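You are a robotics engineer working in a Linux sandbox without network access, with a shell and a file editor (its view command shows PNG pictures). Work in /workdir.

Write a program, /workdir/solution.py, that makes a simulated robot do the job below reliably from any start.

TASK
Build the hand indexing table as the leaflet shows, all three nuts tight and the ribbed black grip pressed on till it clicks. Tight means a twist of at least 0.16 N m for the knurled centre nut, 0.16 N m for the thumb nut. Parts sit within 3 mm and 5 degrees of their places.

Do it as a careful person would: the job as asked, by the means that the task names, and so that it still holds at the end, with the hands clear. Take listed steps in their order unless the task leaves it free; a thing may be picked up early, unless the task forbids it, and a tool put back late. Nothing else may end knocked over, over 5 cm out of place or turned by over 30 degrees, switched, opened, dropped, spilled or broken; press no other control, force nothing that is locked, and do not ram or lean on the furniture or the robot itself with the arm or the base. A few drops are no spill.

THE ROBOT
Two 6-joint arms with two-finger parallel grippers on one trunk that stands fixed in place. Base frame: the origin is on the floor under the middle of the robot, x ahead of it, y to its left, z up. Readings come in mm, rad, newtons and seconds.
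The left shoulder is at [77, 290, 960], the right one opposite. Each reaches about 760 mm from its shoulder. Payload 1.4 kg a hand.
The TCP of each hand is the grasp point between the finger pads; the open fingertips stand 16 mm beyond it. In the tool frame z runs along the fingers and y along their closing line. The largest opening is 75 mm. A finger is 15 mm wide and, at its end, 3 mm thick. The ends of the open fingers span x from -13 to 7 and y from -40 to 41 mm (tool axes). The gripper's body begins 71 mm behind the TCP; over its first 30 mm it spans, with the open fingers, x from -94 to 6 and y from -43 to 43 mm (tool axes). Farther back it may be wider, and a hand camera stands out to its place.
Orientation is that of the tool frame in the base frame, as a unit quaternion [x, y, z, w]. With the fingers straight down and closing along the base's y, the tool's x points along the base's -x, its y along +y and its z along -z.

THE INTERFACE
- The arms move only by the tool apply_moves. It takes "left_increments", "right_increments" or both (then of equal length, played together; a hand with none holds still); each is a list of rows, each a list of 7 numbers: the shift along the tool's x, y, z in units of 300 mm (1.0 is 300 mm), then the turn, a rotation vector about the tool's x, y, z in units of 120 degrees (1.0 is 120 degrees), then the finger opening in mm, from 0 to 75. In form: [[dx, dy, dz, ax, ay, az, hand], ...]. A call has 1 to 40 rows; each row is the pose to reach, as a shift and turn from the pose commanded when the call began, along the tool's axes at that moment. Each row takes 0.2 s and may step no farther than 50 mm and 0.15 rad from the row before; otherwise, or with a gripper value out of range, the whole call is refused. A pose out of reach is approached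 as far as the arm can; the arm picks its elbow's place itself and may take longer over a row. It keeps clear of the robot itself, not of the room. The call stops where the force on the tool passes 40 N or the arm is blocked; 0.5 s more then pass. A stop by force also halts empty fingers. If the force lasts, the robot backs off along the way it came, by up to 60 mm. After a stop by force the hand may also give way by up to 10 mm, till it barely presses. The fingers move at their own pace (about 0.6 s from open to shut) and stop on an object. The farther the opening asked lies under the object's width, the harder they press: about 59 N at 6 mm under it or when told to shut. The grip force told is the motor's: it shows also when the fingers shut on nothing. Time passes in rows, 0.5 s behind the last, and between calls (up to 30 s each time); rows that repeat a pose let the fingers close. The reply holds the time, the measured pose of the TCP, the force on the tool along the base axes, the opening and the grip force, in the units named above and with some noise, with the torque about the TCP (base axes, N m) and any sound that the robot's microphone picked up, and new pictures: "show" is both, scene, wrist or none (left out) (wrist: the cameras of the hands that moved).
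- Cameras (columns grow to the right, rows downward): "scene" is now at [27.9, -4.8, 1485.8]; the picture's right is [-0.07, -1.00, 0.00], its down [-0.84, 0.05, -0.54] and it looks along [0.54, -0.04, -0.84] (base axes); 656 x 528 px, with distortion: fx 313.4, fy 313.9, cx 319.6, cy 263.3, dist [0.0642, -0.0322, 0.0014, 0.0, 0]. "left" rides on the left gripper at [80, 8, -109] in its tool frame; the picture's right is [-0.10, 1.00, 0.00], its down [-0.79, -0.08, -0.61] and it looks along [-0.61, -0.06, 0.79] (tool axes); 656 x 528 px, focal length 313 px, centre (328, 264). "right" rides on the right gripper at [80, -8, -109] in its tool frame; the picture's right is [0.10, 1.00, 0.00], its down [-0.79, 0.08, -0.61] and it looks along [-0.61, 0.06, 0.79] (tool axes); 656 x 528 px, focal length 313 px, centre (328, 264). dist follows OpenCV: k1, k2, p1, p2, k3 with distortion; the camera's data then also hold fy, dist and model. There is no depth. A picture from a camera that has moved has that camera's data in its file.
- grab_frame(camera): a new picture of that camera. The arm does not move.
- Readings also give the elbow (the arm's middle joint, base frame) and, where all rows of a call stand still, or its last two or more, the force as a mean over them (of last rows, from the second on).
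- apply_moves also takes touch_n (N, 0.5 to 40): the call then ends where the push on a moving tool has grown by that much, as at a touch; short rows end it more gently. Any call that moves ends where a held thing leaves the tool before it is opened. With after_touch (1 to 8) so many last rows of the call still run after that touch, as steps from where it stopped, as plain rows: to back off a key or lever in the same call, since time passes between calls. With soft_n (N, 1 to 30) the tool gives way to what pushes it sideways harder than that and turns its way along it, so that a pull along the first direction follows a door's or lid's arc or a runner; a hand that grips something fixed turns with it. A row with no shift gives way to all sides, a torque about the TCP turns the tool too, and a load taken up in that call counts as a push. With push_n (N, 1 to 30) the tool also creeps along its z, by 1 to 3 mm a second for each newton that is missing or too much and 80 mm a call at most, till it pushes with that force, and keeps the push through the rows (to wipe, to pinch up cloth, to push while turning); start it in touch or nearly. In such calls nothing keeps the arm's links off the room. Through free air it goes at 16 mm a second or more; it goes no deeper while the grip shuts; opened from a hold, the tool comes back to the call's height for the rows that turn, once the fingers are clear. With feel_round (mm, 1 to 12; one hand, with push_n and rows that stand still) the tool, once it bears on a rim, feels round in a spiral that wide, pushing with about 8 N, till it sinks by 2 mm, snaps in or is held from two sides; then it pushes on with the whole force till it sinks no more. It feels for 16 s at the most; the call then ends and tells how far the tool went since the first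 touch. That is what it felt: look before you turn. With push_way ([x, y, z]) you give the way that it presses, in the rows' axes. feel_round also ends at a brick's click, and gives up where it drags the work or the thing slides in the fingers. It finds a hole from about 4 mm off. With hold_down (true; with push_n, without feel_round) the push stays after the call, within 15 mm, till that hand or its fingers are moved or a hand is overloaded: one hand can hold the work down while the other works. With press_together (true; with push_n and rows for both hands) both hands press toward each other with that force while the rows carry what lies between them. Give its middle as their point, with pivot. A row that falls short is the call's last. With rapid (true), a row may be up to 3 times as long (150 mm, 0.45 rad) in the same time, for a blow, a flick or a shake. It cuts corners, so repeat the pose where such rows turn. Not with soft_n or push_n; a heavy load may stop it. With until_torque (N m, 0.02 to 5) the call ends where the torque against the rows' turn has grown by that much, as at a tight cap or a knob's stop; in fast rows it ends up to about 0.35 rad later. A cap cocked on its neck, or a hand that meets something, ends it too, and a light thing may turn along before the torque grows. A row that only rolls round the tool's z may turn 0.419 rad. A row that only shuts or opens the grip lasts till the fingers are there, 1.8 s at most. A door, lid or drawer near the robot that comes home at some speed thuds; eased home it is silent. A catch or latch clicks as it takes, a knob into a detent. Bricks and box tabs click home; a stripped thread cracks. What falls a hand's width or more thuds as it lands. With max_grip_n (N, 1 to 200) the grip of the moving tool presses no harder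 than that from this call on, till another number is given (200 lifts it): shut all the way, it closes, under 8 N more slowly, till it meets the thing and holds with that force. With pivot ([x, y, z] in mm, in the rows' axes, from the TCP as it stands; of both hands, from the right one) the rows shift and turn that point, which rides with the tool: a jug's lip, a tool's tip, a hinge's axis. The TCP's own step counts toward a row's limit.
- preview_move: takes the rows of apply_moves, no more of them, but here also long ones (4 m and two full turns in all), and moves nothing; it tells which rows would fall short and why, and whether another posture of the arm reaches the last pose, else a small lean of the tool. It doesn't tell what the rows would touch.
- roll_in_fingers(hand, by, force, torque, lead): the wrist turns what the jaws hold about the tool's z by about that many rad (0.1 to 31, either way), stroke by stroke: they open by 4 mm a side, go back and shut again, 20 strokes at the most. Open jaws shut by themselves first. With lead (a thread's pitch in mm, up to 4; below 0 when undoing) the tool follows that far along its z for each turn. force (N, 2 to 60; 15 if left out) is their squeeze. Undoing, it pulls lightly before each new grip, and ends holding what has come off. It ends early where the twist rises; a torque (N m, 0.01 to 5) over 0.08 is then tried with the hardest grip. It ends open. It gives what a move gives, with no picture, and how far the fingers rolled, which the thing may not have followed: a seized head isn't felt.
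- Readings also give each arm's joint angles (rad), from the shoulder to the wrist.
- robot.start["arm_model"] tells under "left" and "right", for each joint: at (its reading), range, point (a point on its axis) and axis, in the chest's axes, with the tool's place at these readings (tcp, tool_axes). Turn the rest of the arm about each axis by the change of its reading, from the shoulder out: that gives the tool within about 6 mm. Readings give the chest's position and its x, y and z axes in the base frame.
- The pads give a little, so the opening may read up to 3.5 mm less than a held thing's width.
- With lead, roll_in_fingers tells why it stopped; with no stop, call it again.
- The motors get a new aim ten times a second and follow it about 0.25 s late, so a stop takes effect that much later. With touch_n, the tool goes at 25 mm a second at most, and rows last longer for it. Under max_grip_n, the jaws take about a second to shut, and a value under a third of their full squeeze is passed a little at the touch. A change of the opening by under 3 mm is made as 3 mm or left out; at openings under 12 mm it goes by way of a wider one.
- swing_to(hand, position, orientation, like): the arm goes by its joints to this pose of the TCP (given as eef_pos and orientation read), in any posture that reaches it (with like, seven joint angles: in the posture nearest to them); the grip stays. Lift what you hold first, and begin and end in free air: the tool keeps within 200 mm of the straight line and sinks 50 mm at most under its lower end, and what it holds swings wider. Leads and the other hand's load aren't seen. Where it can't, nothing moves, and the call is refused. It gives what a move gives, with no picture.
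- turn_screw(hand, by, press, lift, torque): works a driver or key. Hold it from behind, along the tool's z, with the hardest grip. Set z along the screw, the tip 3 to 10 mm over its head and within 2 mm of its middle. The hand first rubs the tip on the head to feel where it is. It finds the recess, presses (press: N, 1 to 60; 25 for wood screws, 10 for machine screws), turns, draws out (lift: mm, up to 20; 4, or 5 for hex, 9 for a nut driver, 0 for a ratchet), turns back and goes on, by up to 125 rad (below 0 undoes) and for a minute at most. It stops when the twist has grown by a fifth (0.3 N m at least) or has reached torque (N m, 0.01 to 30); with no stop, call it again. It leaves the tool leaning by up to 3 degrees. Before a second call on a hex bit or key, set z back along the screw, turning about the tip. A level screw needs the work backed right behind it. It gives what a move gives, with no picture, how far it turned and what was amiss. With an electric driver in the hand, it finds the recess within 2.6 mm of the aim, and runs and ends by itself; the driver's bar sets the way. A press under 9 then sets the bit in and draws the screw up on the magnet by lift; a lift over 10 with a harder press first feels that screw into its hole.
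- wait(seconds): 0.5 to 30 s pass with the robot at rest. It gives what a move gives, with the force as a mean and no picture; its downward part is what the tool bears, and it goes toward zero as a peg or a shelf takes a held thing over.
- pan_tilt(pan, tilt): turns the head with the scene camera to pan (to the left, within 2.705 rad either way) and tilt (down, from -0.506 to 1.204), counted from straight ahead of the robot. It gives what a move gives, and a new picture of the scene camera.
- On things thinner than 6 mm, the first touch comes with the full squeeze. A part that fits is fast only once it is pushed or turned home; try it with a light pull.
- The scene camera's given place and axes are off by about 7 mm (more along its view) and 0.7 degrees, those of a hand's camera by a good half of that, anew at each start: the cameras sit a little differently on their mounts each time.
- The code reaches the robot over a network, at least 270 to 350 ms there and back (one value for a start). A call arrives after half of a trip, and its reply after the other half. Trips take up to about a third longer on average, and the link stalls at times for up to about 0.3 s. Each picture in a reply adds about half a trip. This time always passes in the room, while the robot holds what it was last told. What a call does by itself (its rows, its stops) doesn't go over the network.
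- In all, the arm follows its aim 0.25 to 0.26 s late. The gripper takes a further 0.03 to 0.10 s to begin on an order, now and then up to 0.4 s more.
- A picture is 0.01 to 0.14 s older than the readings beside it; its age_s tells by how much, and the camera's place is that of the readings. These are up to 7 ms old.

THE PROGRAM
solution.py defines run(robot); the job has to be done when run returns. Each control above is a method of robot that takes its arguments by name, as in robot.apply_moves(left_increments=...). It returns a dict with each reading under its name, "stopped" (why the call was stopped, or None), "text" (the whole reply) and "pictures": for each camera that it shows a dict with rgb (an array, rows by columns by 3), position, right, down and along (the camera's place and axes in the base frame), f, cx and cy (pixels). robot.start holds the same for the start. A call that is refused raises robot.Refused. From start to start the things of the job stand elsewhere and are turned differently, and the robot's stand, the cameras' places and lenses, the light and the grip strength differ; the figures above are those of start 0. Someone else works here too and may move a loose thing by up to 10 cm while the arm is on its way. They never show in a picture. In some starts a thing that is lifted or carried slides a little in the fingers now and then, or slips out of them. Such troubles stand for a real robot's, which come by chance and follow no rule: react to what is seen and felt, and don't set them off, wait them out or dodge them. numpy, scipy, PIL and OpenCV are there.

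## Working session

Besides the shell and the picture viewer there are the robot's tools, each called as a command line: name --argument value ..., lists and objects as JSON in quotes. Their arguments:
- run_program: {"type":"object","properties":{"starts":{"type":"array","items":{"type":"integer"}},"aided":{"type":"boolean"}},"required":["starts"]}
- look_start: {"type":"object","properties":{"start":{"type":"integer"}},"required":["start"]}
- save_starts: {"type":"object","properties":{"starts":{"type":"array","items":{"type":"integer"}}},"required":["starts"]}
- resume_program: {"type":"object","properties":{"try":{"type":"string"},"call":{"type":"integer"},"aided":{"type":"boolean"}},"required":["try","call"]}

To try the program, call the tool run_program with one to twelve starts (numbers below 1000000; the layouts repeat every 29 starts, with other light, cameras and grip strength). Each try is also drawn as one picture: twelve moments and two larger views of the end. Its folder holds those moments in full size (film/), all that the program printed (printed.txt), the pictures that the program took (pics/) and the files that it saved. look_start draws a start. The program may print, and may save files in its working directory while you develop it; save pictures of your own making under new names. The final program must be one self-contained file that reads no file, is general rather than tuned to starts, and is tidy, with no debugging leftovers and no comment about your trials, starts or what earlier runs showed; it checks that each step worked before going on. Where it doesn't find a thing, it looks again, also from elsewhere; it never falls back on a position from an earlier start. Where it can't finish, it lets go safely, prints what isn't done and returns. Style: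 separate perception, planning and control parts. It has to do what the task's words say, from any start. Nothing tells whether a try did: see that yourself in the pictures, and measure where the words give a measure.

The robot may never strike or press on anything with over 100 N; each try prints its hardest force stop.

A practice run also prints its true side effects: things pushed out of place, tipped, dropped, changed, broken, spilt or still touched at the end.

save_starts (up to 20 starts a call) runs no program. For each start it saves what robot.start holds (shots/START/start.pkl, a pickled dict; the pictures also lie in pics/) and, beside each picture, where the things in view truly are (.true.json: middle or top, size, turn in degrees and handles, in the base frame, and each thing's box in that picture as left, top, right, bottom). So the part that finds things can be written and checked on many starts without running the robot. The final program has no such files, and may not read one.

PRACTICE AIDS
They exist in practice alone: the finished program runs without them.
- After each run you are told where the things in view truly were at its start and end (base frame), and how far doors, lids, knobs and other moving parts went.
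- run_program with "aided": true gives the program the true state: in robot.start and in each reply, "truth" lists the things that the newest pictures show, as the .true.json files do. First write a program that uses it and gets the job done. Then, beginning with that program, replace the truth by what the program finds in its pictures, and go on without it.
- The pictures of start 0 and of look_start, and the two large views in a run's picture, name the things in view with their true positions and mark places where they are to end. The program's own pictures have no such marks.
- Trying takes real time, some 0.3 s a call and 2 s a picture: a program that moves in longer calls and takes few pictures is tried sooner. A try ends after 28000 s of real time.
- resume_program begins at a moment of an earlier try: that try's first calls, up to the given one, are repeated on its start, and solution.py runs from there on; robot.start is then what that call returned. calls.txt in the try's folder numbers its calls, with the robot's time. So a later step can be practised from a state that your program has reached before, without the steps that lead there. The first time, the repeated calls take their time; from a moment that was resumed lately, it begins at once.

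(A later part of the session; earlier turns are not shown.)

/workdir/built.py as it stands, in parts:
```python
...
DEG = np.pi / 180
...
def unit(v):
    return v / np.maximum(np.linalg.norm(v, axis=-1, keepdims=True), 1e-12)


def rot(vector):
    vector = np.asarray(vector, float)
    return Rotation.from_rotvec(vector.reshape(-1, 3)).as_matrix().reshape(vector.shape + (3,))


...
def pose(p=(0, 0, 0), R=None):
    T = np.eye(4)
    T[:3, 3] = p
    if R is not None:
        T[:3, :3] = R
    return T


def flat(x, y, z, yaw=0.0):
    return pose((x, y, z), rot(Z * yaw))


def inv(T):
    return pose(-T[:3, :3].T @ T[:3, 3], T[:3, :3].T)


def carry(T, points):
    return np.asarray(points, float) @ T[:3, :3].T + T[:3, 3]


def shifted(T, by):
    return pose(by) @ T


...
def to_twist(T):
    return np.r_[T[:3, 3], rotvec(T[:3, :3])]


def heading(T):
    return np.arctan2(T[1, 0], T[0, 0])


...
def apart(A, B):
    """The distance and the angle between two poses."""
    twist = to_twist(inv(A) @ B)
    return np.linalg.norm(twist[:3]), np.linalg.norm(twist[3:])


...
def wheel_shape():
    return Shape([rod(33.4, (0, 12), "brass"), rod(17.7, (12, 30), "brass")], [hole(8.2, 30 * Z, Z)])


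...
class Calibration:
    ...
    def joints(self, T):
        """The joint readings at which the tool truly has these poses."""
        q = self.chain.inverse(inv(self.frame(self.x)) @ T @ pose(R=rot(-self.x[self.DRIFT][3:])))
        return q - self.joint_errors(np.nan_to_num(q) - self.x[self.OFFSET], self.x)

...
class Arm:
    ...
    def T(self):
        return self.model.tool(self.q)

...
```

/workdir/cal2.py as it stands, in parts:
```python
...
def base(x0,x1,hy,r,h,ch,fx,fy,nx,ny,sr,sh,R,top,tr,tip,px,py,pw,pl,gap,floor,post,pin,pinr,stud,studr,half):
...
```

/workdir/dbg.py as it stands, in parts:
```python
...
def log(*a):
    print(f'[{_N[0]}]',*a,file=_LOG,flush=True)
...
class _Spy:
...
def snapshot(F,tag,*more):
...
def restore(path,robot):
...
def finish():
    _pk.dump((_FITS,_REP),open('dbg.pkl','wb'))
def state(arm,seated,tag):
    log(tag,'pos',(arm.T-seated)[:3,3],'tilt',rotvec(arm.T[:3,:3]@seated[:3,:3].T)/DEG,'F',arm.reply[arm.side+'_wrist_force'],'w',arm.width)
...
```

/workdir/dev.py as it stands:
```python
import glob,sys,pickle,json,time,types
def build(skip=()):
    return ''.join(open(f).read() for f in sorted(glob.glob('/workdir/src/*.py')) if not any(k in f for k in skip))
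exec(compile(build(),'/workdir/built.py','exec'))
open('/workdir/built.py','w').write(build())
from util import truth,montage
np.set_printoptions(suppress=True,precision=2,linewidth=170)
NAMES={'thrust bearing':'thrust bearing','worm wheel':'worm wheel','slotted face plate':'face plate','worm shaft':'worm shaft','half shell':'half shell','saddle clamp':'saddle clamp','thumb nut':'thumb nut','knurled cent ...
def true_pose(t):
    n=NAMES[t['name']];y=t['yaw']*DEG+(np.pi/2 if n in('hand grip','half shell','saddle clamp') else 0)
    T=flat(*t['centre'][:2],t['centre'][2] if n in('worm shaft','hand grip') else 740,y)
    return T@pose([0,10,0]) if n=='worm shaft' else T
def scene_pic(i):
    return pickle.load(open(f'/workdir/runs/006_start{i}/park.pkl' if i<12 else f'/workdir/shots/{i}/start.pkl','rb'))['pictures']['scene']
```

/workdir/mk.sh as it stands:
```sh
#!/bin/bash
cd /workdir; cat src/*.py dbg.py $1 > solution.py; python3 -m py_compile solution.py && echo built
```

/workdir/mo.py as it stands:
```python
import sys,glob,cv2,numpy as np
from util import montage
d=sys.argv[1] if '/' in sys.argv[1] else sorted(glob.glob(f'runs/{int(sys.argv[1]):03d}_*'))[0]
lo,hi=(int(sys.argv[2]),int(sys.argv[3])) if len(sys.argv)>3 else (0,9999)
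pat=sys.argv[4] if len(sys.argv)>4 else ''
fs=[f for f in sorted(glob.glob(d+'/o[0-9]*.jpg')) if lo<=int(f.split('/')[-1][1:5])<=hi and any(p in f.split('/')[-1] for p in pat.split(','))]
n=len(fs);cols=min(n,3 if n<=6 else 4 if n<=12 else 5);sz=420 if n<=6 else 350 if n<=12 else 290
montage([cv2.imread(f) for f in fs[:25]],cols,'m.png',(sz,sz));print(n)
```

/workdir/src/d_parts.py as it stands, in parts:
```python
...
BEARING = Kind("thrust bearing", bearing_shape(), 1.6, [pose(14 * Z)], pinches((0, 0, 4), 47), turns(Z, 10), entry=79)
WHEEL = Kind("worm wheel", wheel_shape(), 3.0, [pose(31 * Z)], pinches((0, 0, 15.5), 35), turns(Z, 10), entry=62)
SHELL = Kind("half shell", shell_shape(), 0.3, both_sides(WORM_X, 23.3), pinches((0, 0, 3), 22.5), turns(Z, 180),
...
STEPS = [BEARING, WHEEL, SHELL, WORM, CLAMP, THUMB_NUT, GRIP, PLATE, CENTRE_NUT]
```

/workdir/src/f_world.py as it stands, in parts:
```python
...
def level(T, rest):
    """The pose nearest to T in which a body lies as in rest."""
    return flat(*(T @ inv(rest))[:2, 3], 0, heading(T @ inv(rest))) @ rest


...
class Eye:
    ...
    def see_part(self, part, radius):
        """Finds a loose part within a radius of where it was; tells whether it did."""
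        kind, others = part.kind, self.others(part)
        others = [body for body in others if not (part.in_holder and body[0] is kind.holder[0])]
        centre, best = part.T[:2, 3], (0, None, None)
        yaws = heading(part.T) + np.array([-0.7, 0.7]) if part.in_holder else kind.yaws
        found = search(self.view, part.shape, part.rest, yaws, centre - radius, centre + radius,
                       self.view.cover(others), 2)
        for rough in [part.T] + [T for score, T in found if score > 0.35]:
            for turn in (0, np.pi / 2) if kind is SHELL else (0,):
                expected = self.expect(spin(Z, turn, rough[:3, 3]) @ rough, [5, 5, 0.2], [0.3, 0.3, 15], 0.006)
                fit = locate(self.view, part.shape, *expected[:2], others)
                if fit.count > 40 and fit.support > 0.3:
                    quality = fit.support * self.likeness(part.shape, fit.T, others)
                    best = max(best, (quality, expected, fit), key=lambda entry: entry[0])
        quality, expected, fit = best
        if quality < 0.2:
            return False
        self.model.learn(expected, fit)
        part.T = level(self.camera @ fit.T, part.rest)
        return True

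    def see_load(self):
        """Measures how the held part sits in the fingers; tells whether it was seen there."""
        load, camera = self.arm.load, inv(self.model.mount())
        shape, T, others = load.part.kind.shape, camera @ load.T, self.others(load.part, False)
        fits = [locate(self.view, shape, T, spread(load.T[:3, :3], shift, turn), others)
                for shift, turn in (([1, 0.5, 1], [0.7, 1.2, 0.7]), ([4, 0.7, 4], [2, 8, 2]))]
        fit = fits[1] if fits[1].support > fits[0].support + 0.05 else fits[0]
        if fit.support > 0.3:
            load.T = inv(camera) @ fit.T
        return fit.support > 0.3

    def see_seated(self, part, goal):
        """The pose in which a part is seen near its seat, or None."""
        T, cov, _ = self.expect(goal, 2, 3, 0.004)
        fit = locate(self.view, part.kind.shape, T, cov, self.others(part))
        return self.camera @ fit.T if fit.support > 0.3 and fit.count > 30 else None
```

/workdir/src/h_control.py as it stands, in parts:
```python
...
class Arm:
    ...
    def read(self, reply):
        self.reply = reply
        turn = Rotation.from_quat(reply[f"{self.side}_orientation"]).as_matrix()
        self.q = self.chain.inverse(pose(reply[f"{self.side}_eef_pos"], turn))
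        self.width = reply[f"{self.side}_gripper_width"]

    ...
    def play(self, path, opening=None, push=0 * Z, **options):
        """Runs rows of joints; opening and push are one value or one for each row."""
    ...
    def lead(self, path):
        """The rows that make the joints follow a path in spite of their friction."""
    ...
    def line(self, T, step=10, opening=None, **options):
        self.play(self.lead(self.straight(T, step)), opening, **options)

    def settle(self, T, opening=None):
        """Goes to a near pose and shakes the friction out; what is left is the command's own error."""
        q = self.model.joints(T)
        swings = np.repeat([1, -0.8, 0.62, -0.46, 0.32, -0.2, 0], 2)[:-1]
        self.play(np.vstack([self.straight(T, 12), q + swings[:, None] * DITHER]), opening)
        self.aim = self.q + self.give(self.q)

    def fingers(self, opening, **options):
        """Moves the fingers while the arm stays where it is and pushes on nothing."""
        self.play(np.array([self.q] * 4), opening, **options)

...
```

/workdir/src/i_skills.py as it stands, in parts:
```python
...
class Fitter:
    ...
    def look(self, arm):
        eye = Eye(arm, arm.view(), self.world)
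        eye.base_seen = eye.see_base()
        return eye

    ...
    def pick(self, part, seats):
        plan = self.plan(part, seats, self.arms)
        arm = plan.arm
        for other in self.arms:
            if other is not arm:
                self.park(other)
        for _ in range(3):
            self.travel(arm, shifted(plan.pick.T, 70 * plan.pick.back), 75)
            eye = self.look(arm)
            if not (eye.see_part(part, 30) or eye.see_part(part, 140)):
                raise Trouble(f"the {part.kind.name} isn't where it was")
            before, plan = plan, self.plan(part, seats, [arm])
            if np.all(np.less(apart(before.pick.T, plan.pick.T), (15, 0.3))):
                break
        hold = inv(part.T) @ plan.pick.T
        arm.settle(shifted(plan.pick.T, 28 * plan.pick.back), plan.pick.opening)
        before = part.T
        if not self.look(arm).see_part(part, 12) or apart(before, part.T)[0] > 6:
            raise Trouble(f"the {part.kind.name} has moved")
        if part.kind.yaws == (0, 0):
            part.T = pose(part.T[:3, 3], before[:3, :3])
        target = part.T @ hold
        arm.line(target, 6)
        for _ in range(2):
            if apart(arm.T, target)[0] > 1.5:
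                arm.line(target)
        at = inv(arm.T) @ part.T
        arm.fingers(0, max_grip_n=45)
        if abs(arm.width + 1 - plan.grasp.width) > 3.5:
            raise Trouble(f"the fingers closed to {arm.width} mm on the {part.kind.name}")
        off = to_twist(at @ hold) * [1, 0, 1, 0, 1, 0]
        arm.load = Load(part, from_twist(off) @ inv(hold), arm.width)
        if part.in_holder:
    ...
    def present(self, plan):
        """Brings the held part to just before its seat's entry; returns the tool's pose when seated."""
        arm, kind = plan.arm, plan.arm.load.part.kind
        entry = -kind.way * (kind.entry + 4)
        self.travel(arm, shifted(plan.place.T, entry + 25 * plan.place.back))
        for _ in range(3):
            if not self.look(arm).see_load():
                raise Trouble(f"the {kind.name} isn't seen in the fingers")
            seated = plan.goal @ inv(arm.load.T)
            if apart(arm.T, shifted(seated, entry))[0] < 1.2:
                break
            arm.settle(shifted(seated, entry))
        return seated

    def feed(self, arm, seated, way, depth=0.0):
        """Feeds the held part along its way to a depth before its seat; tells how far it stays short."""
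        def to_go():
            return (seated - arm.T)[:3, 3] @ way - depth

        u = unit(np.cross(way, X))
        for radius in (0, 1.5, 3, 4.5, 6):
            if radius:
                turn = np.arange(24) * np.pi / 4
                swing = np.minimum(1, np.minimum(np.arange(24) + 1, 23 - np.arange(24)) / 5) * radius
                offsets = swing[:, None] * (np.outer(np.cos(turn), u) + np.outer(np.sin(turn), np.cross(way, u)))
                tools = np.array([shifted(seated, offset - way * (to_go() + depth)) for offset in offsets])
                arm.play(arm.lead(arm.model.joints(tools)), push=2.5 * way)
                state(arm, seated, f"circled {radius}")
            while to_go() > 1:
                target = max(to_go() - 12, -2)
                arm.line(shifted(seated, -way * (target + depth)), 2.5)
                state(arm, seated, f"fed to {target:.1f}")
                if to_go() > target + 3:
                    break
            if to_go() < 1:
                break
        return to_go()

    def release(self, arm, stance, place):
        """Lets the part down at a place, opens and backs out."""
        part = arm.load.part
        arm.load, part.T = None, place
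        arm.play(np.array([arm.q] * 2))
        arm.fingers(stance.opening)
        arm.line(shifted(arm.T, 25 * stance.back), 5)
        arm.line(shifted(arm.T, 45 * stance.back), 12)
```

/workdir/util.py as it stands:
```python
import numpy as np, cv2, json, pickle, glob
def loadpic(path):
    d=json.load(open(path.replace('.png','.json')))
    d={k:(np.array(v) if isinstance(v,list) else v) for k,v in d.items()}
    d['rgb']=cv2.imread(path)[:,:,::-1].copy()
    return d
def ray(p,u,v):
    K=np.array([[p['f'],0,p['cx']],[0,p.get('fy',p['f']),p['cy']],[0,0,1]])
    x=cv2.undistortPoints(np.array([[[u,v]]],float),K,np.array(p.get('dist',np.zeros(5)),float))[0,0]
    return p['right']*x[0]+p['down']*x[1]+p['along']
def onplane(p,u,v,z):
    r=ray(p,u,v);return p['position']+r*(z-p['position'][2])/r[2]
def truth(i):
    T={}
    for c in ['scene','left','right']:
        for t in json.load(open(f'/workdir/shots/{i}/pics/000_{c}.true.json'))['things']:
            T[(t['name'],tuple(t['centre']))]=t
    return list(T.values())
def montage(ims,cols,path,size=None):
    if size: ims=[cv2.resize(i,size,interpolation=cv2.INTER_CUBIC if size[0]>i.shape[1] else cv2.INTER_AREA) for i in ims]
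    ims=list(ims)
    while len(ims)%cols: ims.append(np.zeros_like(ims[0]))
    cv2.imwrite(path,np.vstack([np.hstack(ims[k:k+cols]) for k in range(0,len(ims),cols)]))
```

run_program --starts '[3,28]'

```text
start 3: the program ran to its end; ended at 223 s after 94 calls; force stops 0; side effects: none; picture: runs/015_start3/film.png
truly, at the start (base frame, mm): thrust bearing middle [381.0, 408.0, 748.0], turned 166.0 degrees; worm wheel middle [290.0, 348.0, 755.0], turned 17.0 degrees; slotted face plate middle [515.0, 369.0, 753.0], turned -77.0 degrees; worm shaft middle [577.0, 8.0, 760.0], turned 0.0 degrees; half shell middle [251.0, -103.0, 748.0], turned 118.0 degrees; saddle clamp middle [351.0, 245.0, 748.0], turned 74.0 degrees; half shell middle [378.0, -204.0, 748.0], turned 101.0 degrees; saddle clamp middle [285.0, 135.0, 748.0], turned -34.0 degrees; thumb nut middle [546.0, -95.0, 747.0], turned 89.0 degrees; thumb nut middle [256.0, 56.0, 747.0], turned 81.0 degrees; knurled centre nut middle [439.0, 40.0, 747.0], turned 153.0 degrees; ribbed hand grip middle [469.0, -88.0, 764.0], turned -53.0 degrees; knob holder middle [470.0, -88.0, 744.0], turned -53.0 degrees; sample gear middle [355.0, -338.0, 749.0], turned -90.0 degrees; worm holder middle [577.0, 18.0, 751.0], turned -93.0 degrees
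truly, at the end (base frame, mm): thrust bearing middle [455.0, 123.0, 762.0], turned -44.0 degrees; worm wheel middle [455.0, 123.0, 786.0], turned -16.0 degrees; slotted face plate middle [515.0, 369.0, 753.0], turned -77.0 degrees; worm shaft middle [577.0, 8.0, 760.0], turned 0.0 degrees; half shell middle [251.0, -103.0, 748.0], turned 118.0 degrees; saddle clamp middle [351.0, 245.0, 748.0], turned 74.0 degrees; half shell middle [378.0, -204.0, 748.0], turned 101.0 degrees; saddle clamp middle [285.0, 135.0, 748.0], turned -34.0 degrees; thumb nut middle [546.0, -95.0, 747.0], turned 89.0 degrees; thumb nut middle [256.0, 56.0, 747.0], turned 81.0 degrees; knurled centre nut middle [439.0, 40.0, 747.0], turned 153.0 degrees; ribbed hand grip middle [469.0, -88.0, 764.0], turned -53.0 degrees; sample gear middle [355.0, -338.0, 749.0], turned -90.0 degrees; knob holder middle [470.0, -88.0, 744.0], turned -53.0 degrees; brown sample mailer left inner wall middle [350.0, -437.0, 741.0], turned to 0.0 degrees (shut 90.0, open 0.0); brown sample mailer left wall top middle [350.0, -470.0, 741.0], turned to 0.0 degrees (shut 90.0, open 0.0)
truly, parts that move: brown sample mailer left inner wall turns from 90 (shut) to 0 (open) degrees: 0 at the start, 0 to 0 on the way, 0 at the end; brown sample mailer left wall top turns from 90 (shut) to 0 (open) degrees: 0 at the start, 0 to 0 on the way, 0 at the end; brown sample mailer left outer wall turns from 90 (shut) to 0 (open) degrees: -0 at the start, -0 to -0 on the way, -0 at the end; brown sample mailer left front ear turns from 90 (shut) to 0 (open) degrees: -0 at the start, -0 to -0 on the way, -0 at the end
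 1470, in run
    plan=F.pick(part,seats[kind]);arm=plan.arm
  File "solution.py", line 1314, in pick
    raise Trouble(f"the {part.kind.name} has moved")
<run_path>.Trouble: the half shell has moved

start 28: the program ran to its end; ended at 150 s after 60 calls; force stops 0; side effects: none; picture: runs/015_start28/film.png
truly, at the start (base frame, mm): thrust bearing middle [280.0, 88.0, 748.0], turned 145.0 degrees; worm wheel middle [313.0, 218.0, 755.0], turned -147.0 degrees; slotted face plate middle [487.0, 221.0, 753.0], turned -76.0 degrees; worm shaft middle [594.0, -226.0, 760.0], turned -32.0 degrees; half shell middle [372.0, 81.0, 748.0], turned 26.0 degrees; saddle clamp middle [336.0, -350.0, 748.0], turned -11.0 degrees; half shell middle [246.0, -177.0, 748.0], turned -25.0 degrees; saddle clamp middle [385.0, -130.0, 748.0], turned -178.0 degrees; thumb nut middle [454.0, -209.0, 747.0], turned -68.0 degrees; thumb nut middle [371.0, -217.0, 747.0], turned 66.0 degrees; knurled centre nut middle [244.0, -42.0, 747.0], turned -175.0 degrees; ribbed hand grip middle [562.0, -349.0, 764.0], turned -123.0 degrees; sample gear middle [355.0, -488.0, 749.0], turned -90.0 degrees; knob holder middle [562.0, -350.0, 744.0], turned -123.0 degrees; worm holder middle [600.0, -218.0, 751.0], turned -125.0 degrees; brown sample mailer left inner wall middle [350.0, -587.0, 741.0], turned to 0.0 degrees (shut 90.0, open 0.0)
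truly, at the end (base frame, mm): thrust bearing middle [455.0, -27.0, 762.0], turned -124.0 degrees; worm wheel middle [370.0, 218.0, 755.0], turned -141.0 degrees; slotted face plate middle [487.0, 221.0, 753.0], turned -76.0 degrees; worm shaft middle [594.0, -226.0, 760.0], turned -32.0 degrees; half shell middle [372.0, 81.0, 748.0], turned 26.0 degrees; saddle clamp middle [336.0, -350.0, 748.0], turned -11.0 degrees; half shell middle [246.0, -177.0, 748.0], turned -25.0 degrees; saddle clamp middle [385.0, -130.0, 748.0], turned -178.0 degrees; thumb nut middle [454.0, -209.0, 747.0], turned -68.0 degrees; thumb nut middle [371.0, -217.0, 747.0], turned 66.0 degrees; knurled centre nut middle [244.0, -42.0, 747.0], turned -175.0 degrees; ribbed hand grip middle [562.0, -349.0, 764.0], turned -123.0 degrees; sample gear middle [355.0, -488.0, 749.0], turned -90.0 degrees; brown sample mailer left inner wall middle [350.0, -587.0, 741.0], turned to 0.0 degrees (shut 90.0, open 0.0); brown sample mailer left wall top middle [350.0, -620.0, 741.0], turned to 0.0 degrees (shut 90.0, open 0.0); brown sample mailer left front ear middle [265.0, -663.0, 741.0], turned to -0.0 degrees (shut 90.0, open 0.0)
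truly, parts that move: brown sample mailer left inner wall turns from 90 (shut) to 0 (open) degrees: 0 at the start, 0 to 0 on the way, 0 at the end; brown sample mailer left wall top turns from 90 (shut) to 0 (open) degrees: 0 at the start, 0 to 0 on the way, 0 at the end; brown sample mailer left outer wall turns from 90 (shut) to 0 (open) degrees: -0 at the start, -0 to -0 on the way, -0 at the end; brown sample mailer left front ear turns from 90 (shut) to 0 (open) degrees: -0 at the start, -0 to -0 on the way, -0 at the end
 1470, in run
    plan=F.pick(part,seats[kind]);arm=plan.arm
  File "solution.py", line 1314, in pick
    raise Trouble(f"the {part.kind.name} has moved")
<run_path>.Trouble: the worm wheel has moved
```

```bash
cd /workdir; for s in 3 28; do echo "#### $s"; grep -E "==|circled|pressed|held at|seen|stopped|NO" runs/015_start$s/log.txt | sed 's/cam moved.*//; s/ F \[.*//' | cut -c1-130; done
```

```text
#### 3
[34] == thrust bearing left lean 20.000000000000032 w 46.0
[44] circled 1.5 pos [-1.39 -1.95 69.07] tilt [-0.6   0.22 -0.21]
[47] circled 3 pos [ 0.1  -1.15 53.13] tilt [-0.48  0.37  0.1 ]
[49] circled 4.5 pos [-0.42 -1.58 46.61] tilt [-0.63  0.69  0.07]
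[55] pressed pos [-0.48 -2.23 -0.66] tilt [-0.19 -0.33 -0.28]
[56] held at [-0.09 -0.14 14.49]
[61] seen [ 0.09  0.04  0.58 -0.12 -0.09 -0.12]
[70] == worm wheel left lean 4.999999999999918 w 35.0
[83] pressed pos [-0.91 -0.44 -0.43] tilt [ 0.14 -0.03 -0.11]
[84] held at [-0.58  0.29 31.14]
[89] seen [-0.47  0.43  0.08 -0.14  0.07 -0.61]
#### 28
[35] == thrust bearing left lean 20.00000000000001 w 46.8
[50] pressed pos [-0.39  0.91 -2.89] tilt [0.11 0.07 0.06]
[51] held at [ 0.15  0.35 13.55]
[56] seen [0.17 0.02 0.1  0.34 0.11 0.17]
[60] see_base left base NO sup [0.93] n 28 d [ 0.08  0.27 -0.39  0.03  0.01  0.01] 
[60] see_part left worm wheel NO sup [0.04] n 476 d [ 0.85  0.29 -0.26 -0.02  0.03 -1.47] 
```

```bash
cd /workdir; sed -n '/^\[39\]/,/^\[50\]/p' runs/015_start3/log.txt | cut -c1-130;  tail -9 runs/015_start3/log.txt | cut -c1-170; grep settle runs/015_start*/log.txt | cut -c10-; python3 mo.py runs/015_start3 56 99 part,load,seated
```

```text
[39]   settle l err [-0.1 -0.5 -2.4] extra weight -0.08 w 46.0
[40] see_base left base ok sup [0.42] n 1435 d [ 0.33 -0.34  0.29  0.04 -0.04 -0.01] cam moved [-0.17  0.46 -0.24] 0.2s
[40] see_load left thrust bearing ok sup [0.64 0.64] n 186 d [-0.09  0.06  0.57  0.13  0.17 -0.04] cam moved [0. 0. 0.] 0.1s
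[41]   settle l err [ 1.3  1.4 -0.7] extra weight 0.04 w 46.0
[41] presented pos [ 1.26  1.45 82.31] tilt [0.05 0.08 0.09] F [0.7, -0.4, -1.4] w 46.0
[42] fed to 70.3 pos [-0.9   0.59 71.66] tilt [0.14 0.15 0.12] F [0.0, -0.6, 0.0] w 46.0
[43] fed to 59.7 pos [-0.27  1.5  71.27] tilt [ 0.7  -0.46  0.07] F [-1.0, -1.4, 3.1] w 46.0
[44] circled 1.5 pos [-1.39 -1.95 69.07] tilt [-0.6   0.22 -0.21] F [0.7, 0.6, -1.0] w 46.0
[45] fed to 57.1 pos [-0.32 -0.93 58.23] tilt [-0.3  -0.31  0.23] F [-0.8, 0.7, -2.1] w 46.0
[46] fed to 46.2 pos [ 0.3  -0.6  56.67] tilt [-0.26 -0.66  0.19] F [-1.0, -0.6, 2.5] w 46.0
[47] circled 3 pos [ 0.1  -1.15 53.13] tilt [-0.48  0.37  0.1 ] F [1.4, 0.6, -1.1] w 46.0
[48] fed to 41.1 pos [ 0.48 -1.05 52.82] tilt [ 0.19 -0.43 -0.06] F [-0.7, -1.2, 2.6] w 46.0
[49] circled 4.5 pos [-0.42 -1.58 46.61] tilt [-0.63  0.69  0.07] F [3.5, -0.2, -1.7] w 46.0
[50] fed to 34.6 pos [-0.32 -2.01 36.62] tilt [-0.23 -0.37 -0.03] F [0.1, 0.0, -1.0] w 46.0
[89] see_base left base ok sup [0.52] n 1492 d [ 0.16  0.31  0.4  -0.04  0.01 -0.03] cam moved [-0.21 -0.4  -0.32] 0.2s
[89] see_seated left worm wheel ok sup [0.37] n 430 d [-0.47  0.43  0.08 -0.14  0.07 -0.61] cam moved [0. 0. 0.] 0.1s
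[89] seen [-0.47  0.43  0.08 -0.14  0.07 -0.61]
[89] snapshot worm wheel
[92] see_base right base ok sup [0.53] n 1216 d [-0.23 -0.19 -4.58 -0.36  0.27  0.19] cam moved [-1.59 -0.29  1.57] 0.4s
[92] see_part right half shell ok sup [0.53 0.17 0.18 0.53 0.14 0.27] n 269 d [  1.39  -1.04   1.51  -0.42   0.1  -10.53] cam moved [ 0.08  0.16 -0.33] 0.3s
[93]   settle r err [-0.7  0.2 -0.5] extra weight 0.37 w 42.9
[94] see_base right base ok sup [0.58] n 430 d [ 1.96  0.03 -0.21  0.11 -0.09 -0.03] cam moved [-1.46  0.03  0.86] 0.1s
[94] see_part right half shell ok sup [0.52 0.2  0.19 0.52 0.19 0.14] n 236 d [  4.77  -0.58   2.37   0.15  -0.06 -11.31] cam moved [ 0.36  0.25 -0.92] 0.4s
start28/log.txt:[30]   settle l err [ 1.   0.3 -0.8] extra weight 0.02 w 67.0
start28/log.txt:[38]   settle l err [-1.  -1.3  3. ] extra weight 0.06 w 46.8
start28/log.txt:[40]   settle l err [-0.4  1.4 -3.5] extra weight 0.04 w 46.8
start28/log.txt:[42]   settle l err [ 0.7 -0.3 -0.3] extra weight 0.00 w 46.8
start28/log.txt:[59]   settle l err [-0.3  0.1  1.5] extra weight 1.41 w 54.6
start3/log.txt:[28]   settle l err [ 1.1  0.9 -1.7] extra weight 0.10 w 66.9
start3/log.txt:[37]   settle l err [-2.  -0.8  2.7] extra weight 0.00 w 46.0
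start3/log.txt:[39]   settle l err [-0.1 -0.5 -2.4] extra weight -0.08 w 46.0
start3/log.txt:[41]   settle l err [ 1.3  1.4 -0.7] extra weight 0.04 w 46.0
start3/log.txt:[64]   settle l err [-0.3 -1.5  3.4] extra weight -2.96 w 54.7
start3/log.txt:[73]   settle l err [-2.4  0.8 -5.6] extra weight 1.18 w 35.0
start3/log.txt:[75]   settle l err [ 0.   0.8 -0.2] extra weight 0.03 w 35.0
start3/log.txt:[93]   settle r err [-0.7  0.2 -0.5] extra weight 0.37 w 42.9
11
```

View /workdir/m.png

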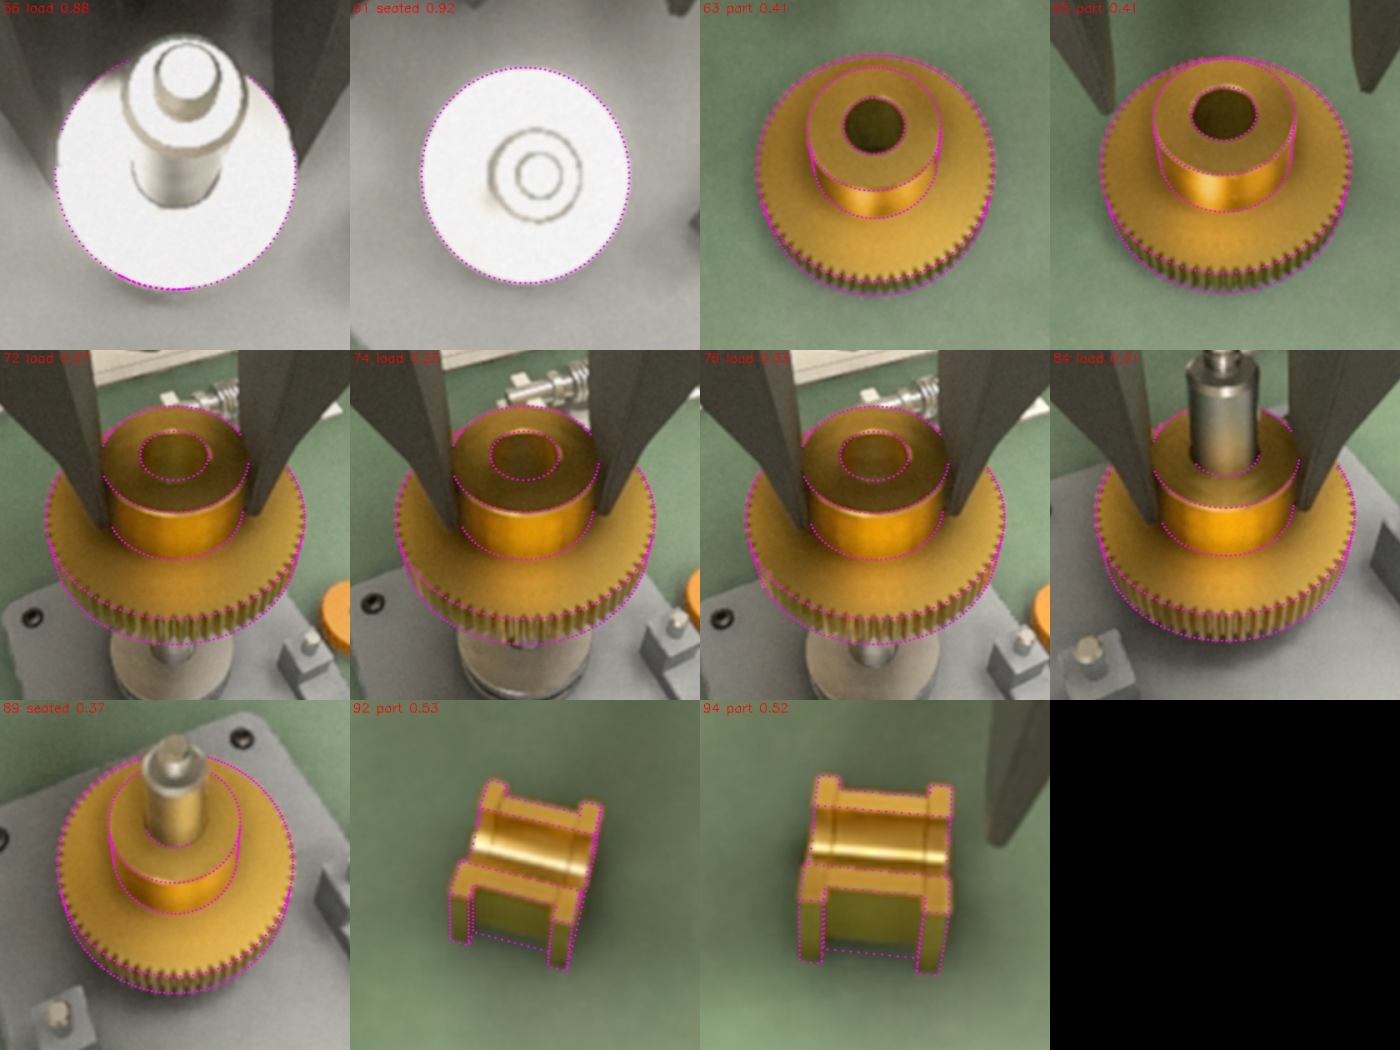

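```bash
cd /workdir; python3 - <<'E'
from dev import *
F,R=pickle.load(open('runs/015_start3/dbg.pkl','rb'))
for f in F:
    if f['what']=='see_part': T=f['cam']@f['T'];print(f['n'],f['name'],T[:3,3],heading(T)/DEG,f['cam'][:3,3])
E
grep "\] base" runs/015_start3/log.txt; ls runs/015_start3/pics | tail -5
```

```text
27 thrust bearing [361.32 411.56 740.22] -0.03894727071739109 [360.79 406.23 956.73]
29 thrust bearing [362.29 411.52 739.38] -2.7813470968079588 [350.15 390.65 915.85]
63 worm wheel [272.43 349.08 739.86] 2.219013978529455 [182.77 339.25 944.59]
65 worm wheel [272.68 349.44 740.43] 0.7002779365788271 [177.61 334.19 904.36]
92 half shell [ 361.6  -202.75  741.23] -168.080420389407 [ 261.25 -246.41  916.62]
94 half shell [ 360.95 -203.35  741.5 ] -168.8594699596648 [ 262.41 -223.8   874.37]
113_left.png
117_right.json
117_right.png
119_right.json
119_right.png
```

```bash
cd /workdir; python3 - <<'E'
p='src/f_world.py';s=open(p).read()
s=s.replace("    return flat(*(T @ inv(rest))[:2, 3], 0, heading(T @ inv(rest))) @ rest","    return pose([*T[:2, 3], rest[2, 3]], rot(Z * heading(T @ inv(rest))) @ rest[:3, :3])")
s=s.replace("if fit.count > 40 and fit.support > 0.3:","if fit.count > 40 and fit.support > 0.25:").replace("if quality < 0.2:","if quality < 0.15:")
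s=s.replace("""        if fit.support > 0.3:
            load.T = inv(camera) @ fit.T
        return fit.support > 0.3""","""        if fit.support > 0.22:
            load.T = inv(camera) @ fit.T
        return fit.support > 0.22""").replace("if fit.support > 0.3 and fit.count > 30","if fit.support > 0.22 and fit.count > 30")
open(p,'w').write(s)
p='src/d_parts.py';s=open(p).read()
s=s.replace("wheel_shape(), 3.0","wheel_shape(), 4.2")
open(p,'w').write(s)
p='src/i_skills.py';s=open(p).read()
a=s.index('    def feed(');b=s.index('    def release(')
s=s[:a]+'''    def feed(self, arm, seated, way, levels=5):
        """Feeds the held part along its way to its seat, wiggling where it catches; tells how far it stays short."""
        def to_go():
            return (seated - arm.T)[:3, 3] @ way

        level = 0
        while to_go() > 1 and level <= levels:
            before = to_go()
            if level:
                arm.wiggle(shifted(seated, -way * before), way, level)
            else:
                arm.line(shifted(seated, -way * max(before - 12, -2)), 2.5)
            state(arm, seated, f"level {level}")
            level = level + 1 if before - to_go() < 4 else 0
        return to_go()

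'''+s[b:]
s=s.replace("""        for _ in range(3):
            if not self.look(arm).see_load():""","""        for _ in range(2):
            if not self.look(arm).see_load():""")
s=s.replace("""            if apart(arm.T, shifted(seated, entry))[0] < 1.2:
                break
            arm.settle(shifted(seated, entry))
""","""            if np.linalg.norm(np.cross((seated - arm.T)[:3, 3], kind.way)) < 1.2 and apart(arm.T, shifted(seated, entry))[0] < 4:
                break
            arm.settle(shifted(seated, entry))
""")
open(p,'w').write(s)
p='src/h_control.py';s=open(p).read()
s=s.replace('''    def fingers(self''','''    def wiggle(self, T, way, level):
        """Presses the load along a way while it circles and rocks about a pose, the more the higher the level."""
        count = np.arange(26)
        swell = np.minimum(1, np.minimum(count + 1, 25 - count) / 5)[:, None]
        u = unit(np.cross(way, X))
        circle, rock = (swell * (np.outer(np.cos(a), u) + np.outer(np.sin(a), np.cross(way, u)))
                        for a in (count * 2 * np.pi / 7, count * 2 * np.pi / -11))
        rock = 0.5 * rock + np.outer(np.sin(count * 2 * np.pi / 9), way) * swell
        centre = carry(T, self.point)
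        tools = [pose(centre + 1.3 * level * c, rot(r * (0.6 + 0.5 * level) * DEG)) @ pose(-centre) @ T
                 for c, r in zip(circle, rock)]
        self.play(self.lead(self.model.joints(np.array(tools))), push=(1.5 + 0.8 * level) * way)

    def fingers(self''')
open(p,'w').write(s)
E
cat > x3.py <<'E'
def run(robot):
    robot=_Spy(robot)
    try:
        F,=restore('/workdir/runs/015_start3/snap89.pkl',robot);W=F.world
        seats={k:list(k.seats) for k in STEPS}
        for part in W.parts[2:7]:
            kind=part.kind
            plan=F.pick(part,seats[kind]);arm=plan.arm
            log('==',kind.name,arm.side,'lean',np.arccos(min(1,-plan.place.T[2,2]))/DEG,'w',arm.width)
            seats[kind]=[s for s in seats[kind] if apart(W.base@s,plan.goal)[0]>5]
            seated=F.present(plan);state(arm,seated,'presented')
            left=F.feed(arm,seated,kind.way)
            arm.play(np.array([arm.model.joints(shifted(seated,-kind.way*left))]*4),push=(kind.weight+2)*kind.way);state(arm,seated,'pressed')
            F.look(arm).see_load();log('held at',to_twist(inv(W.base)@arm.T@arm.load.T)[:3])
            F.release(arm,plan.place,plan.goal)
            T=F.look(arm).see_seated(part,plan.goal);log('seen',None if T is None else to_twist(inv(plan.goal)@T)*[1,1,1,57,57,57])
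            part.fitted=True;snapshot(F,kind.name)
    except Exception:
        import traceback;print(traceback.format_exc()[-300:])
    finish()
E
./mk.sh x3.py
```

```text
built
```

resume_program --try "015_start3" --call 89

```text
start 3: the program ran to its end; ended at 528 s after 128 calls; force stops 0; side effects: none; picture: runs/016_start3/film.png
truly, at the start (base frame, mm): thrust bearing middle [381.0, 408.0, 748.0], turned 166.0 degrees; worm wheel middle [290.0, 348.0, 755.0], turned 17.0 degrees; slotted face plate middle [515.0, 369.0, 753.0], turned -77.0 degrees; worm shaft middle [577.0, 8.0, 760.0], turned 0.0 degrees; half shell middle [251.0, -103.0, 748.0], turned 118.0 degrees; saddle clamp middle [351.0, 245.0, 748.0], turned 74.0 degrees; half shell middle [378.0, -204.0, 748.0], turned 101.0 degrees; saddle clamp middle [285.0, 135.0, 748.0], turned -34.0 degrees; thumb nut middle [546.0, -95.0, 747.0], turned 89.0 degrees; thumb nut middle [256.0, 56.0, 747.0], turned 81.0 degrees; knurled centre nut middle [439.0, 40.0, 747.0], turned 153.0 degrees; ribbed hand grip middle [469.0, -88.0, 764.0], turned -53.0 degrees; knob holder middle [470.0, -88.0, 744.0], turned -53.0 degrees; sample gear middle [355.0, -338.0, 749.0], turned -90.0 degrees; worm holder middle [577.0, 18.0, 751.0], turned -93.0 degrees
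truly, at the end (base frame, mm): worm wheel middle [455.0, 123.0, 786.0], turned -16.0 degrees; slotted face plate middle [515.0, 369.0, 753.0], turned -77.0 degrees; worm shaft middle [410.0, 113.0, 776.0], turned -174.0 degrees; half shell middle [417.0, 167.0, 774.0], turned -89.0 degrees; saddle clamp middle [412.0, 79.0, 785.0], turned -90.0 degrees; half shell middle [411.0, 79.0, 769.0], turned 91.0 degrees; saddle clamp middle [411.0, 167.0, 792.0], turned 90.0 degrees; thumb nut middle [546.0, -95.0, 747.0], turned 89.0 degrees; thumb nut middle [256.0, 56.0, 747.0], turned 81.0 degrees; knurled centre nut middle [439.0, 40.0, 747.0], turned 153.0 degrees; ribbed hand grip middle [469.0, -88.0, 764.0], turned -53.0 degrees; worm holder middle [576.0, 18.0, 751.0], turned -94.0 degrees; brown sample mailer left inner wall middle [350.0, -437.0, 741.0], turned to 0.0 degrees (shut 90.0, open 0.0); brown sample mailer left front ear middle [264.0, -513.0, 741.0], turned to -0.0 degrees (shut 90.0, open 0.0); brown sample mailer left wall top middle [350.0, -470.0, 741.0], turned to 0.0 degrees (shut 90.0, open 0.0); brown sample mailer left outer wall middle [350.0, -504.0, 741.0], turned to -0.0 degrees (shut 90.0, open 0.0)
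truly, parts that move: brown sample mailer left inner wall turns from 90 (shut) to 0 (open) degrees: 0 at the start, 0 to 0 on the way, 0 at the end; brown sample mailer left wall top turns from 90 (shut) to 0 (open) degrees: 0 at the start, 0 to 0 on the way, 0 at the end; brown sample mailer left outer wall turns from 90 (shut) to 0 (open) degrees: -0 at the start, -0 to -0 on the way, -0 at the end; brown sample mailer left front ear turns from 90 (shut) to 0 (open) degrees: -0 at the start, -0 to -0 on the way, -0 at the end
```

```bash
cd /workdir; grep -E "==|level|pressed|presented|held at|seen|stopped|NO|settle|see_load" runs/016_start3/log.txt | sed 's/cam moved.*//; s/ F \[.*//' | cut -c1-130; python3 mo.py 16 0 999 part,load,seated
```

```text
[93]   settle r err [-0.7 -0.5 -1. ] extra weight 0.62 w 42.9
[99] == half shell right lean 9.999999999999975 w 22.0
[101] see_load right half shell ok sup [0.43 0.43] n 194 d [ 0.29 -0.1   0.66 -0.08  0.55 -0.01] 
[102]   settle r err [1.3 0.8 2.1] extra weight 0.07 w 22.0
[103] see_load right half shell ok sup [0.51 0.53] n 174 d [ 0.25 -0.24 -0.15 -0.57 -0.3  -0.76] 
[104]   settle r err [-0.7 -1.5  0.7] extra weight -0.70 w 22.0
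[104] presented pos [-0.7  -1.48 18.01] tilt [ 0.23 -0.18 -0.05]
[105] level 0 pos [-0.46  0.28  9.91] tilt [-0.01  0.04  0.04]
[106] level 0 pos [-0.44  0.18  9.42] tilt [-0.12  0.16  0.04]
[107] level 1 pos [ 0.11 -0.88  0.82] tilt [-0.58  0.16 -0.  ]
[108] pressed pos [ 0.06 -0.38 -2.98] tilt [-0.59 -0.07  0.11]
[109] see_load right half shell ok sup [0.59 0.57] n 133 d [-0.43 -0.14  0.38  0.23  0.25  0.28] 
[109] held at [-44.31 -44.43  21.25]
[114] seen [-1.15  0.24 -0.87  0.3   0.37  0.87]
[118]   settle l err [ 2.  -3.4  4.8] extra weight -2.03 w 42.9
[123] == half shell left lean 9.999999999999975 w 22.0
[125] see_load left half shell ok sup [0.42 0.43] n 192 d [-0.76  0.3  -0.16  0.62 -1.6  -1.2 ] 
[126]   settle l err [ 0.7  0.6 -3. ] extra weight 1.89 w 22.0
[127] see_load left half shell ok sup [0.54 0.54] n 183 d [-0.12  0.06  0.    0.13  0.38  0.01] 
[127] presented pos [ 0.9   0.67 14.49] tilt [-0.32 -0.22 -0.07]
[128] level 0 pos [ 0.21 -0.38 11.53] tilt [-0.35 -0.14  0.23]
[129] level 1 pos [-0.2  -0.02 11.86] tilt [-0.02  0.21  0.29]
[130] level 2 pos [-0.3   0.2  11.98] tilt [-0.1   0.2   0.04]
[131] level 3 pos [-0.5   0.3  11.88] tilt [-0.1   0.2   0.04]
[132] level 4 pos [-0.54  0.04 11.71] tilt [ 0.1  -0.13  0.18]
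[133] level 5 pos [ 0.92  0.34 12.01] tilt [-0.    0.42  0.18]
[134] pressed pos [ 0.8  -0.19 11.79] tilt [ 0.02  0.42 -0.05]
[135] see_load left half shell ok sup [0.53 0.53] n 171 d [-0.04  0.07 -0.1   0.38 -0.22 -0.21] 
[135] held at [-42.47  43.75  35.19]
[140] seen [ 0.74 -0.01 -2.63  1.04 -5.51 -0.16]
[142] see_base left base NO sup [0.66] n 20 d [-0.02 -0.77 -0.06 -0.05 -0.02  0.01] 
[143]   settle l err [-1.4  0.8 -0.8] extra weight 0.16 w 28.9
[148] == worm shaft left lean 17.963860129831385 w 11.0
[150] see_load left worm shaft ok sup [0.33 0.35] n 276 d [-1.14  0.79  2.07  0.79  0.23  0.46] 
[151]   settle l err [-1.   1.6 -0.7] extra weight 0.44 w 11.0
[152] see_load left worm shaft ok sup [0.38 0.39] n 277 d [-0.01  0.05 -0.   -0.1   0.28 -0.13] 
[153]   settle l err [-1.8  0.4 -0.6] extra weight 0.50 w 11.0
[153] presented pos [-1.75  0.39 11.37] tilt [-0.08  0.3  -0.21]
[154] level 0 pos [-0.92  1.45  4.2 ] tilt [0.27 0.09 0.7 ]
[155] level 0 pos [0.8  1.22 1.29] tilt [ 0.43 -0.25  0.67]
[156] level 1 pos [ 0.27 -0.17 -0.04] tilt [0.03 0.34 0.14]
[157] pressed pos [-0.15 -0.28 -0.11] tilt [-0.05  0.26  0.13]
[158] see_load left worm shaft ok sup [0.37 0.38] n 258 d [-2.92  0.31  1.34  0.87 -0.38  2.48] 
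[158] held at [-45.6    0.71  38.54]
[163] seen [-0.88 -0.1  -2.04 -2.45 -0.69  1.71]
[166]   settle l err [ 4.9 -2.3  1.7] extra weight -0.24 w 67.6
[172] == saddle clamp left lean 0.0 w 47.1
[174] see_load left saddle clamp ok sup [0.48 0.48] n 196 d [-0.12  1.1  -2.22 -1.46 -0.28  0.24] 
[175]   settle l err [ 0.7 -0.3  0.4] extra weight -0.17 w 47.1
[176] see_load left saddle clamp ok sup [0.49 0.51] n 197 d [ 0.16  0.56  0.08  1.58 -0.53  0.31] 
[177]   settle l err [ 0.1  0.2 -0.4] extra weight 0.26 w 47.1
[177] presented pos [ 0.07  0.24 25.12] tilt [-0.04 -0.03  0.14]
[178] level 0 pos [-1.14  0.46 19.89] tilt [ 0.21  0.21 -0.09]
[179] level 0 pos [-0.6   1.18 19.84] tilt [ 0.12  0.12 -0.02]
[180] level 1 pos [-0.67 -0.23 19.54] tilt [-0.11  0.52 -0.11]
[181] level 2 pos [ 0.63 -0.74 10.77] tilt [-0.35  0.12 -0.12]
[182] level 0 pos [ 0.26 -1.16 -1.3 ] tilt [-0.12 -0.1  -0.11]
[183] pressed pos [ 0.81 -1.04 -2.  ] tilt [-0.36 -0.18  0.04]
[184] see_load left saddle clamp ok sup [0.62 0.62] n 149 d [ 0.06  0.71  0.59  1.06 -0.3   0.21] 
[184] held at [-43.51 -44.26  35.67]
[189] seen [ 0.29 -0.96 -3.25 -0.32 -0.22 -0.45]
[192]   settle l err [-1.   0.2  0.1] extra weight -1.11 w 68.0
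[197] == saddle clamp left lean 0.0 w 47.1
[199] see_load left saddle clamp ok sup [0.54 0.55] n 196 d [-0.15  0.02 -1.66 -4.33  0.99 -0.89] 
[200]   settle l err [1.5 1.  1.6] extra weight -0.58 w 47.1
[201] see_load left saddle clamp ok sup [0.6 0.6] n 196 d [-0.02  0.09  0.1   0.05  0.36 -0.17] 
[202]   settle l err [-1.8 -0.6 -1.9] extra weight 0.60 w 47.1
[202] presented pos [-1.77 -0.57 23.56] tilt [ 0.14  0.16 -0.27]
[203] level 0 pos [-0.28  0.51 10.76] tilt [-0.25  0.09  0.2 ]
[204] level 0 pos [-0.27  0.34  5.59] tilt [-0.25 -0.08  0.04]
[205] level 0 pos [-0.58 -0.94  5.54] tilt [-0.18  0.01 -0.12]
[206] level 1 pos [-0.06  0.12  5.65] tilt [-0.17  0.01  0.05]
[207] level 2 pos [-0.03  0.11  5.81] tilt [-0.09  0.41  0.04]
[208] level 3 pos [0.06 0.3  5.71] tilt [-0.01  0.32 -0.11]
[209] level 4 pos [-0.07  0.1   5.57] tilt [-0.1  -0.06  0.21]
[210] level 5 pos [-0.05  1.13  5.62] tilt [-0.01  0.    0.05]
[211] pressed pos [-0.57 -0.43  5.8 ] tilt [-0.1   0.08 -0.11]
[212] see_load left saddle clamp ok sup [0.56 0.56] n 196 d [ 0.02 -0.08 -0.14 -0.01  0.09 -0.04] 
[212] held at [-43.18  44.71  42.74]
[217] seen [-0.24 -1.03  3.8   1.48  2.17 -0.16]
30
```

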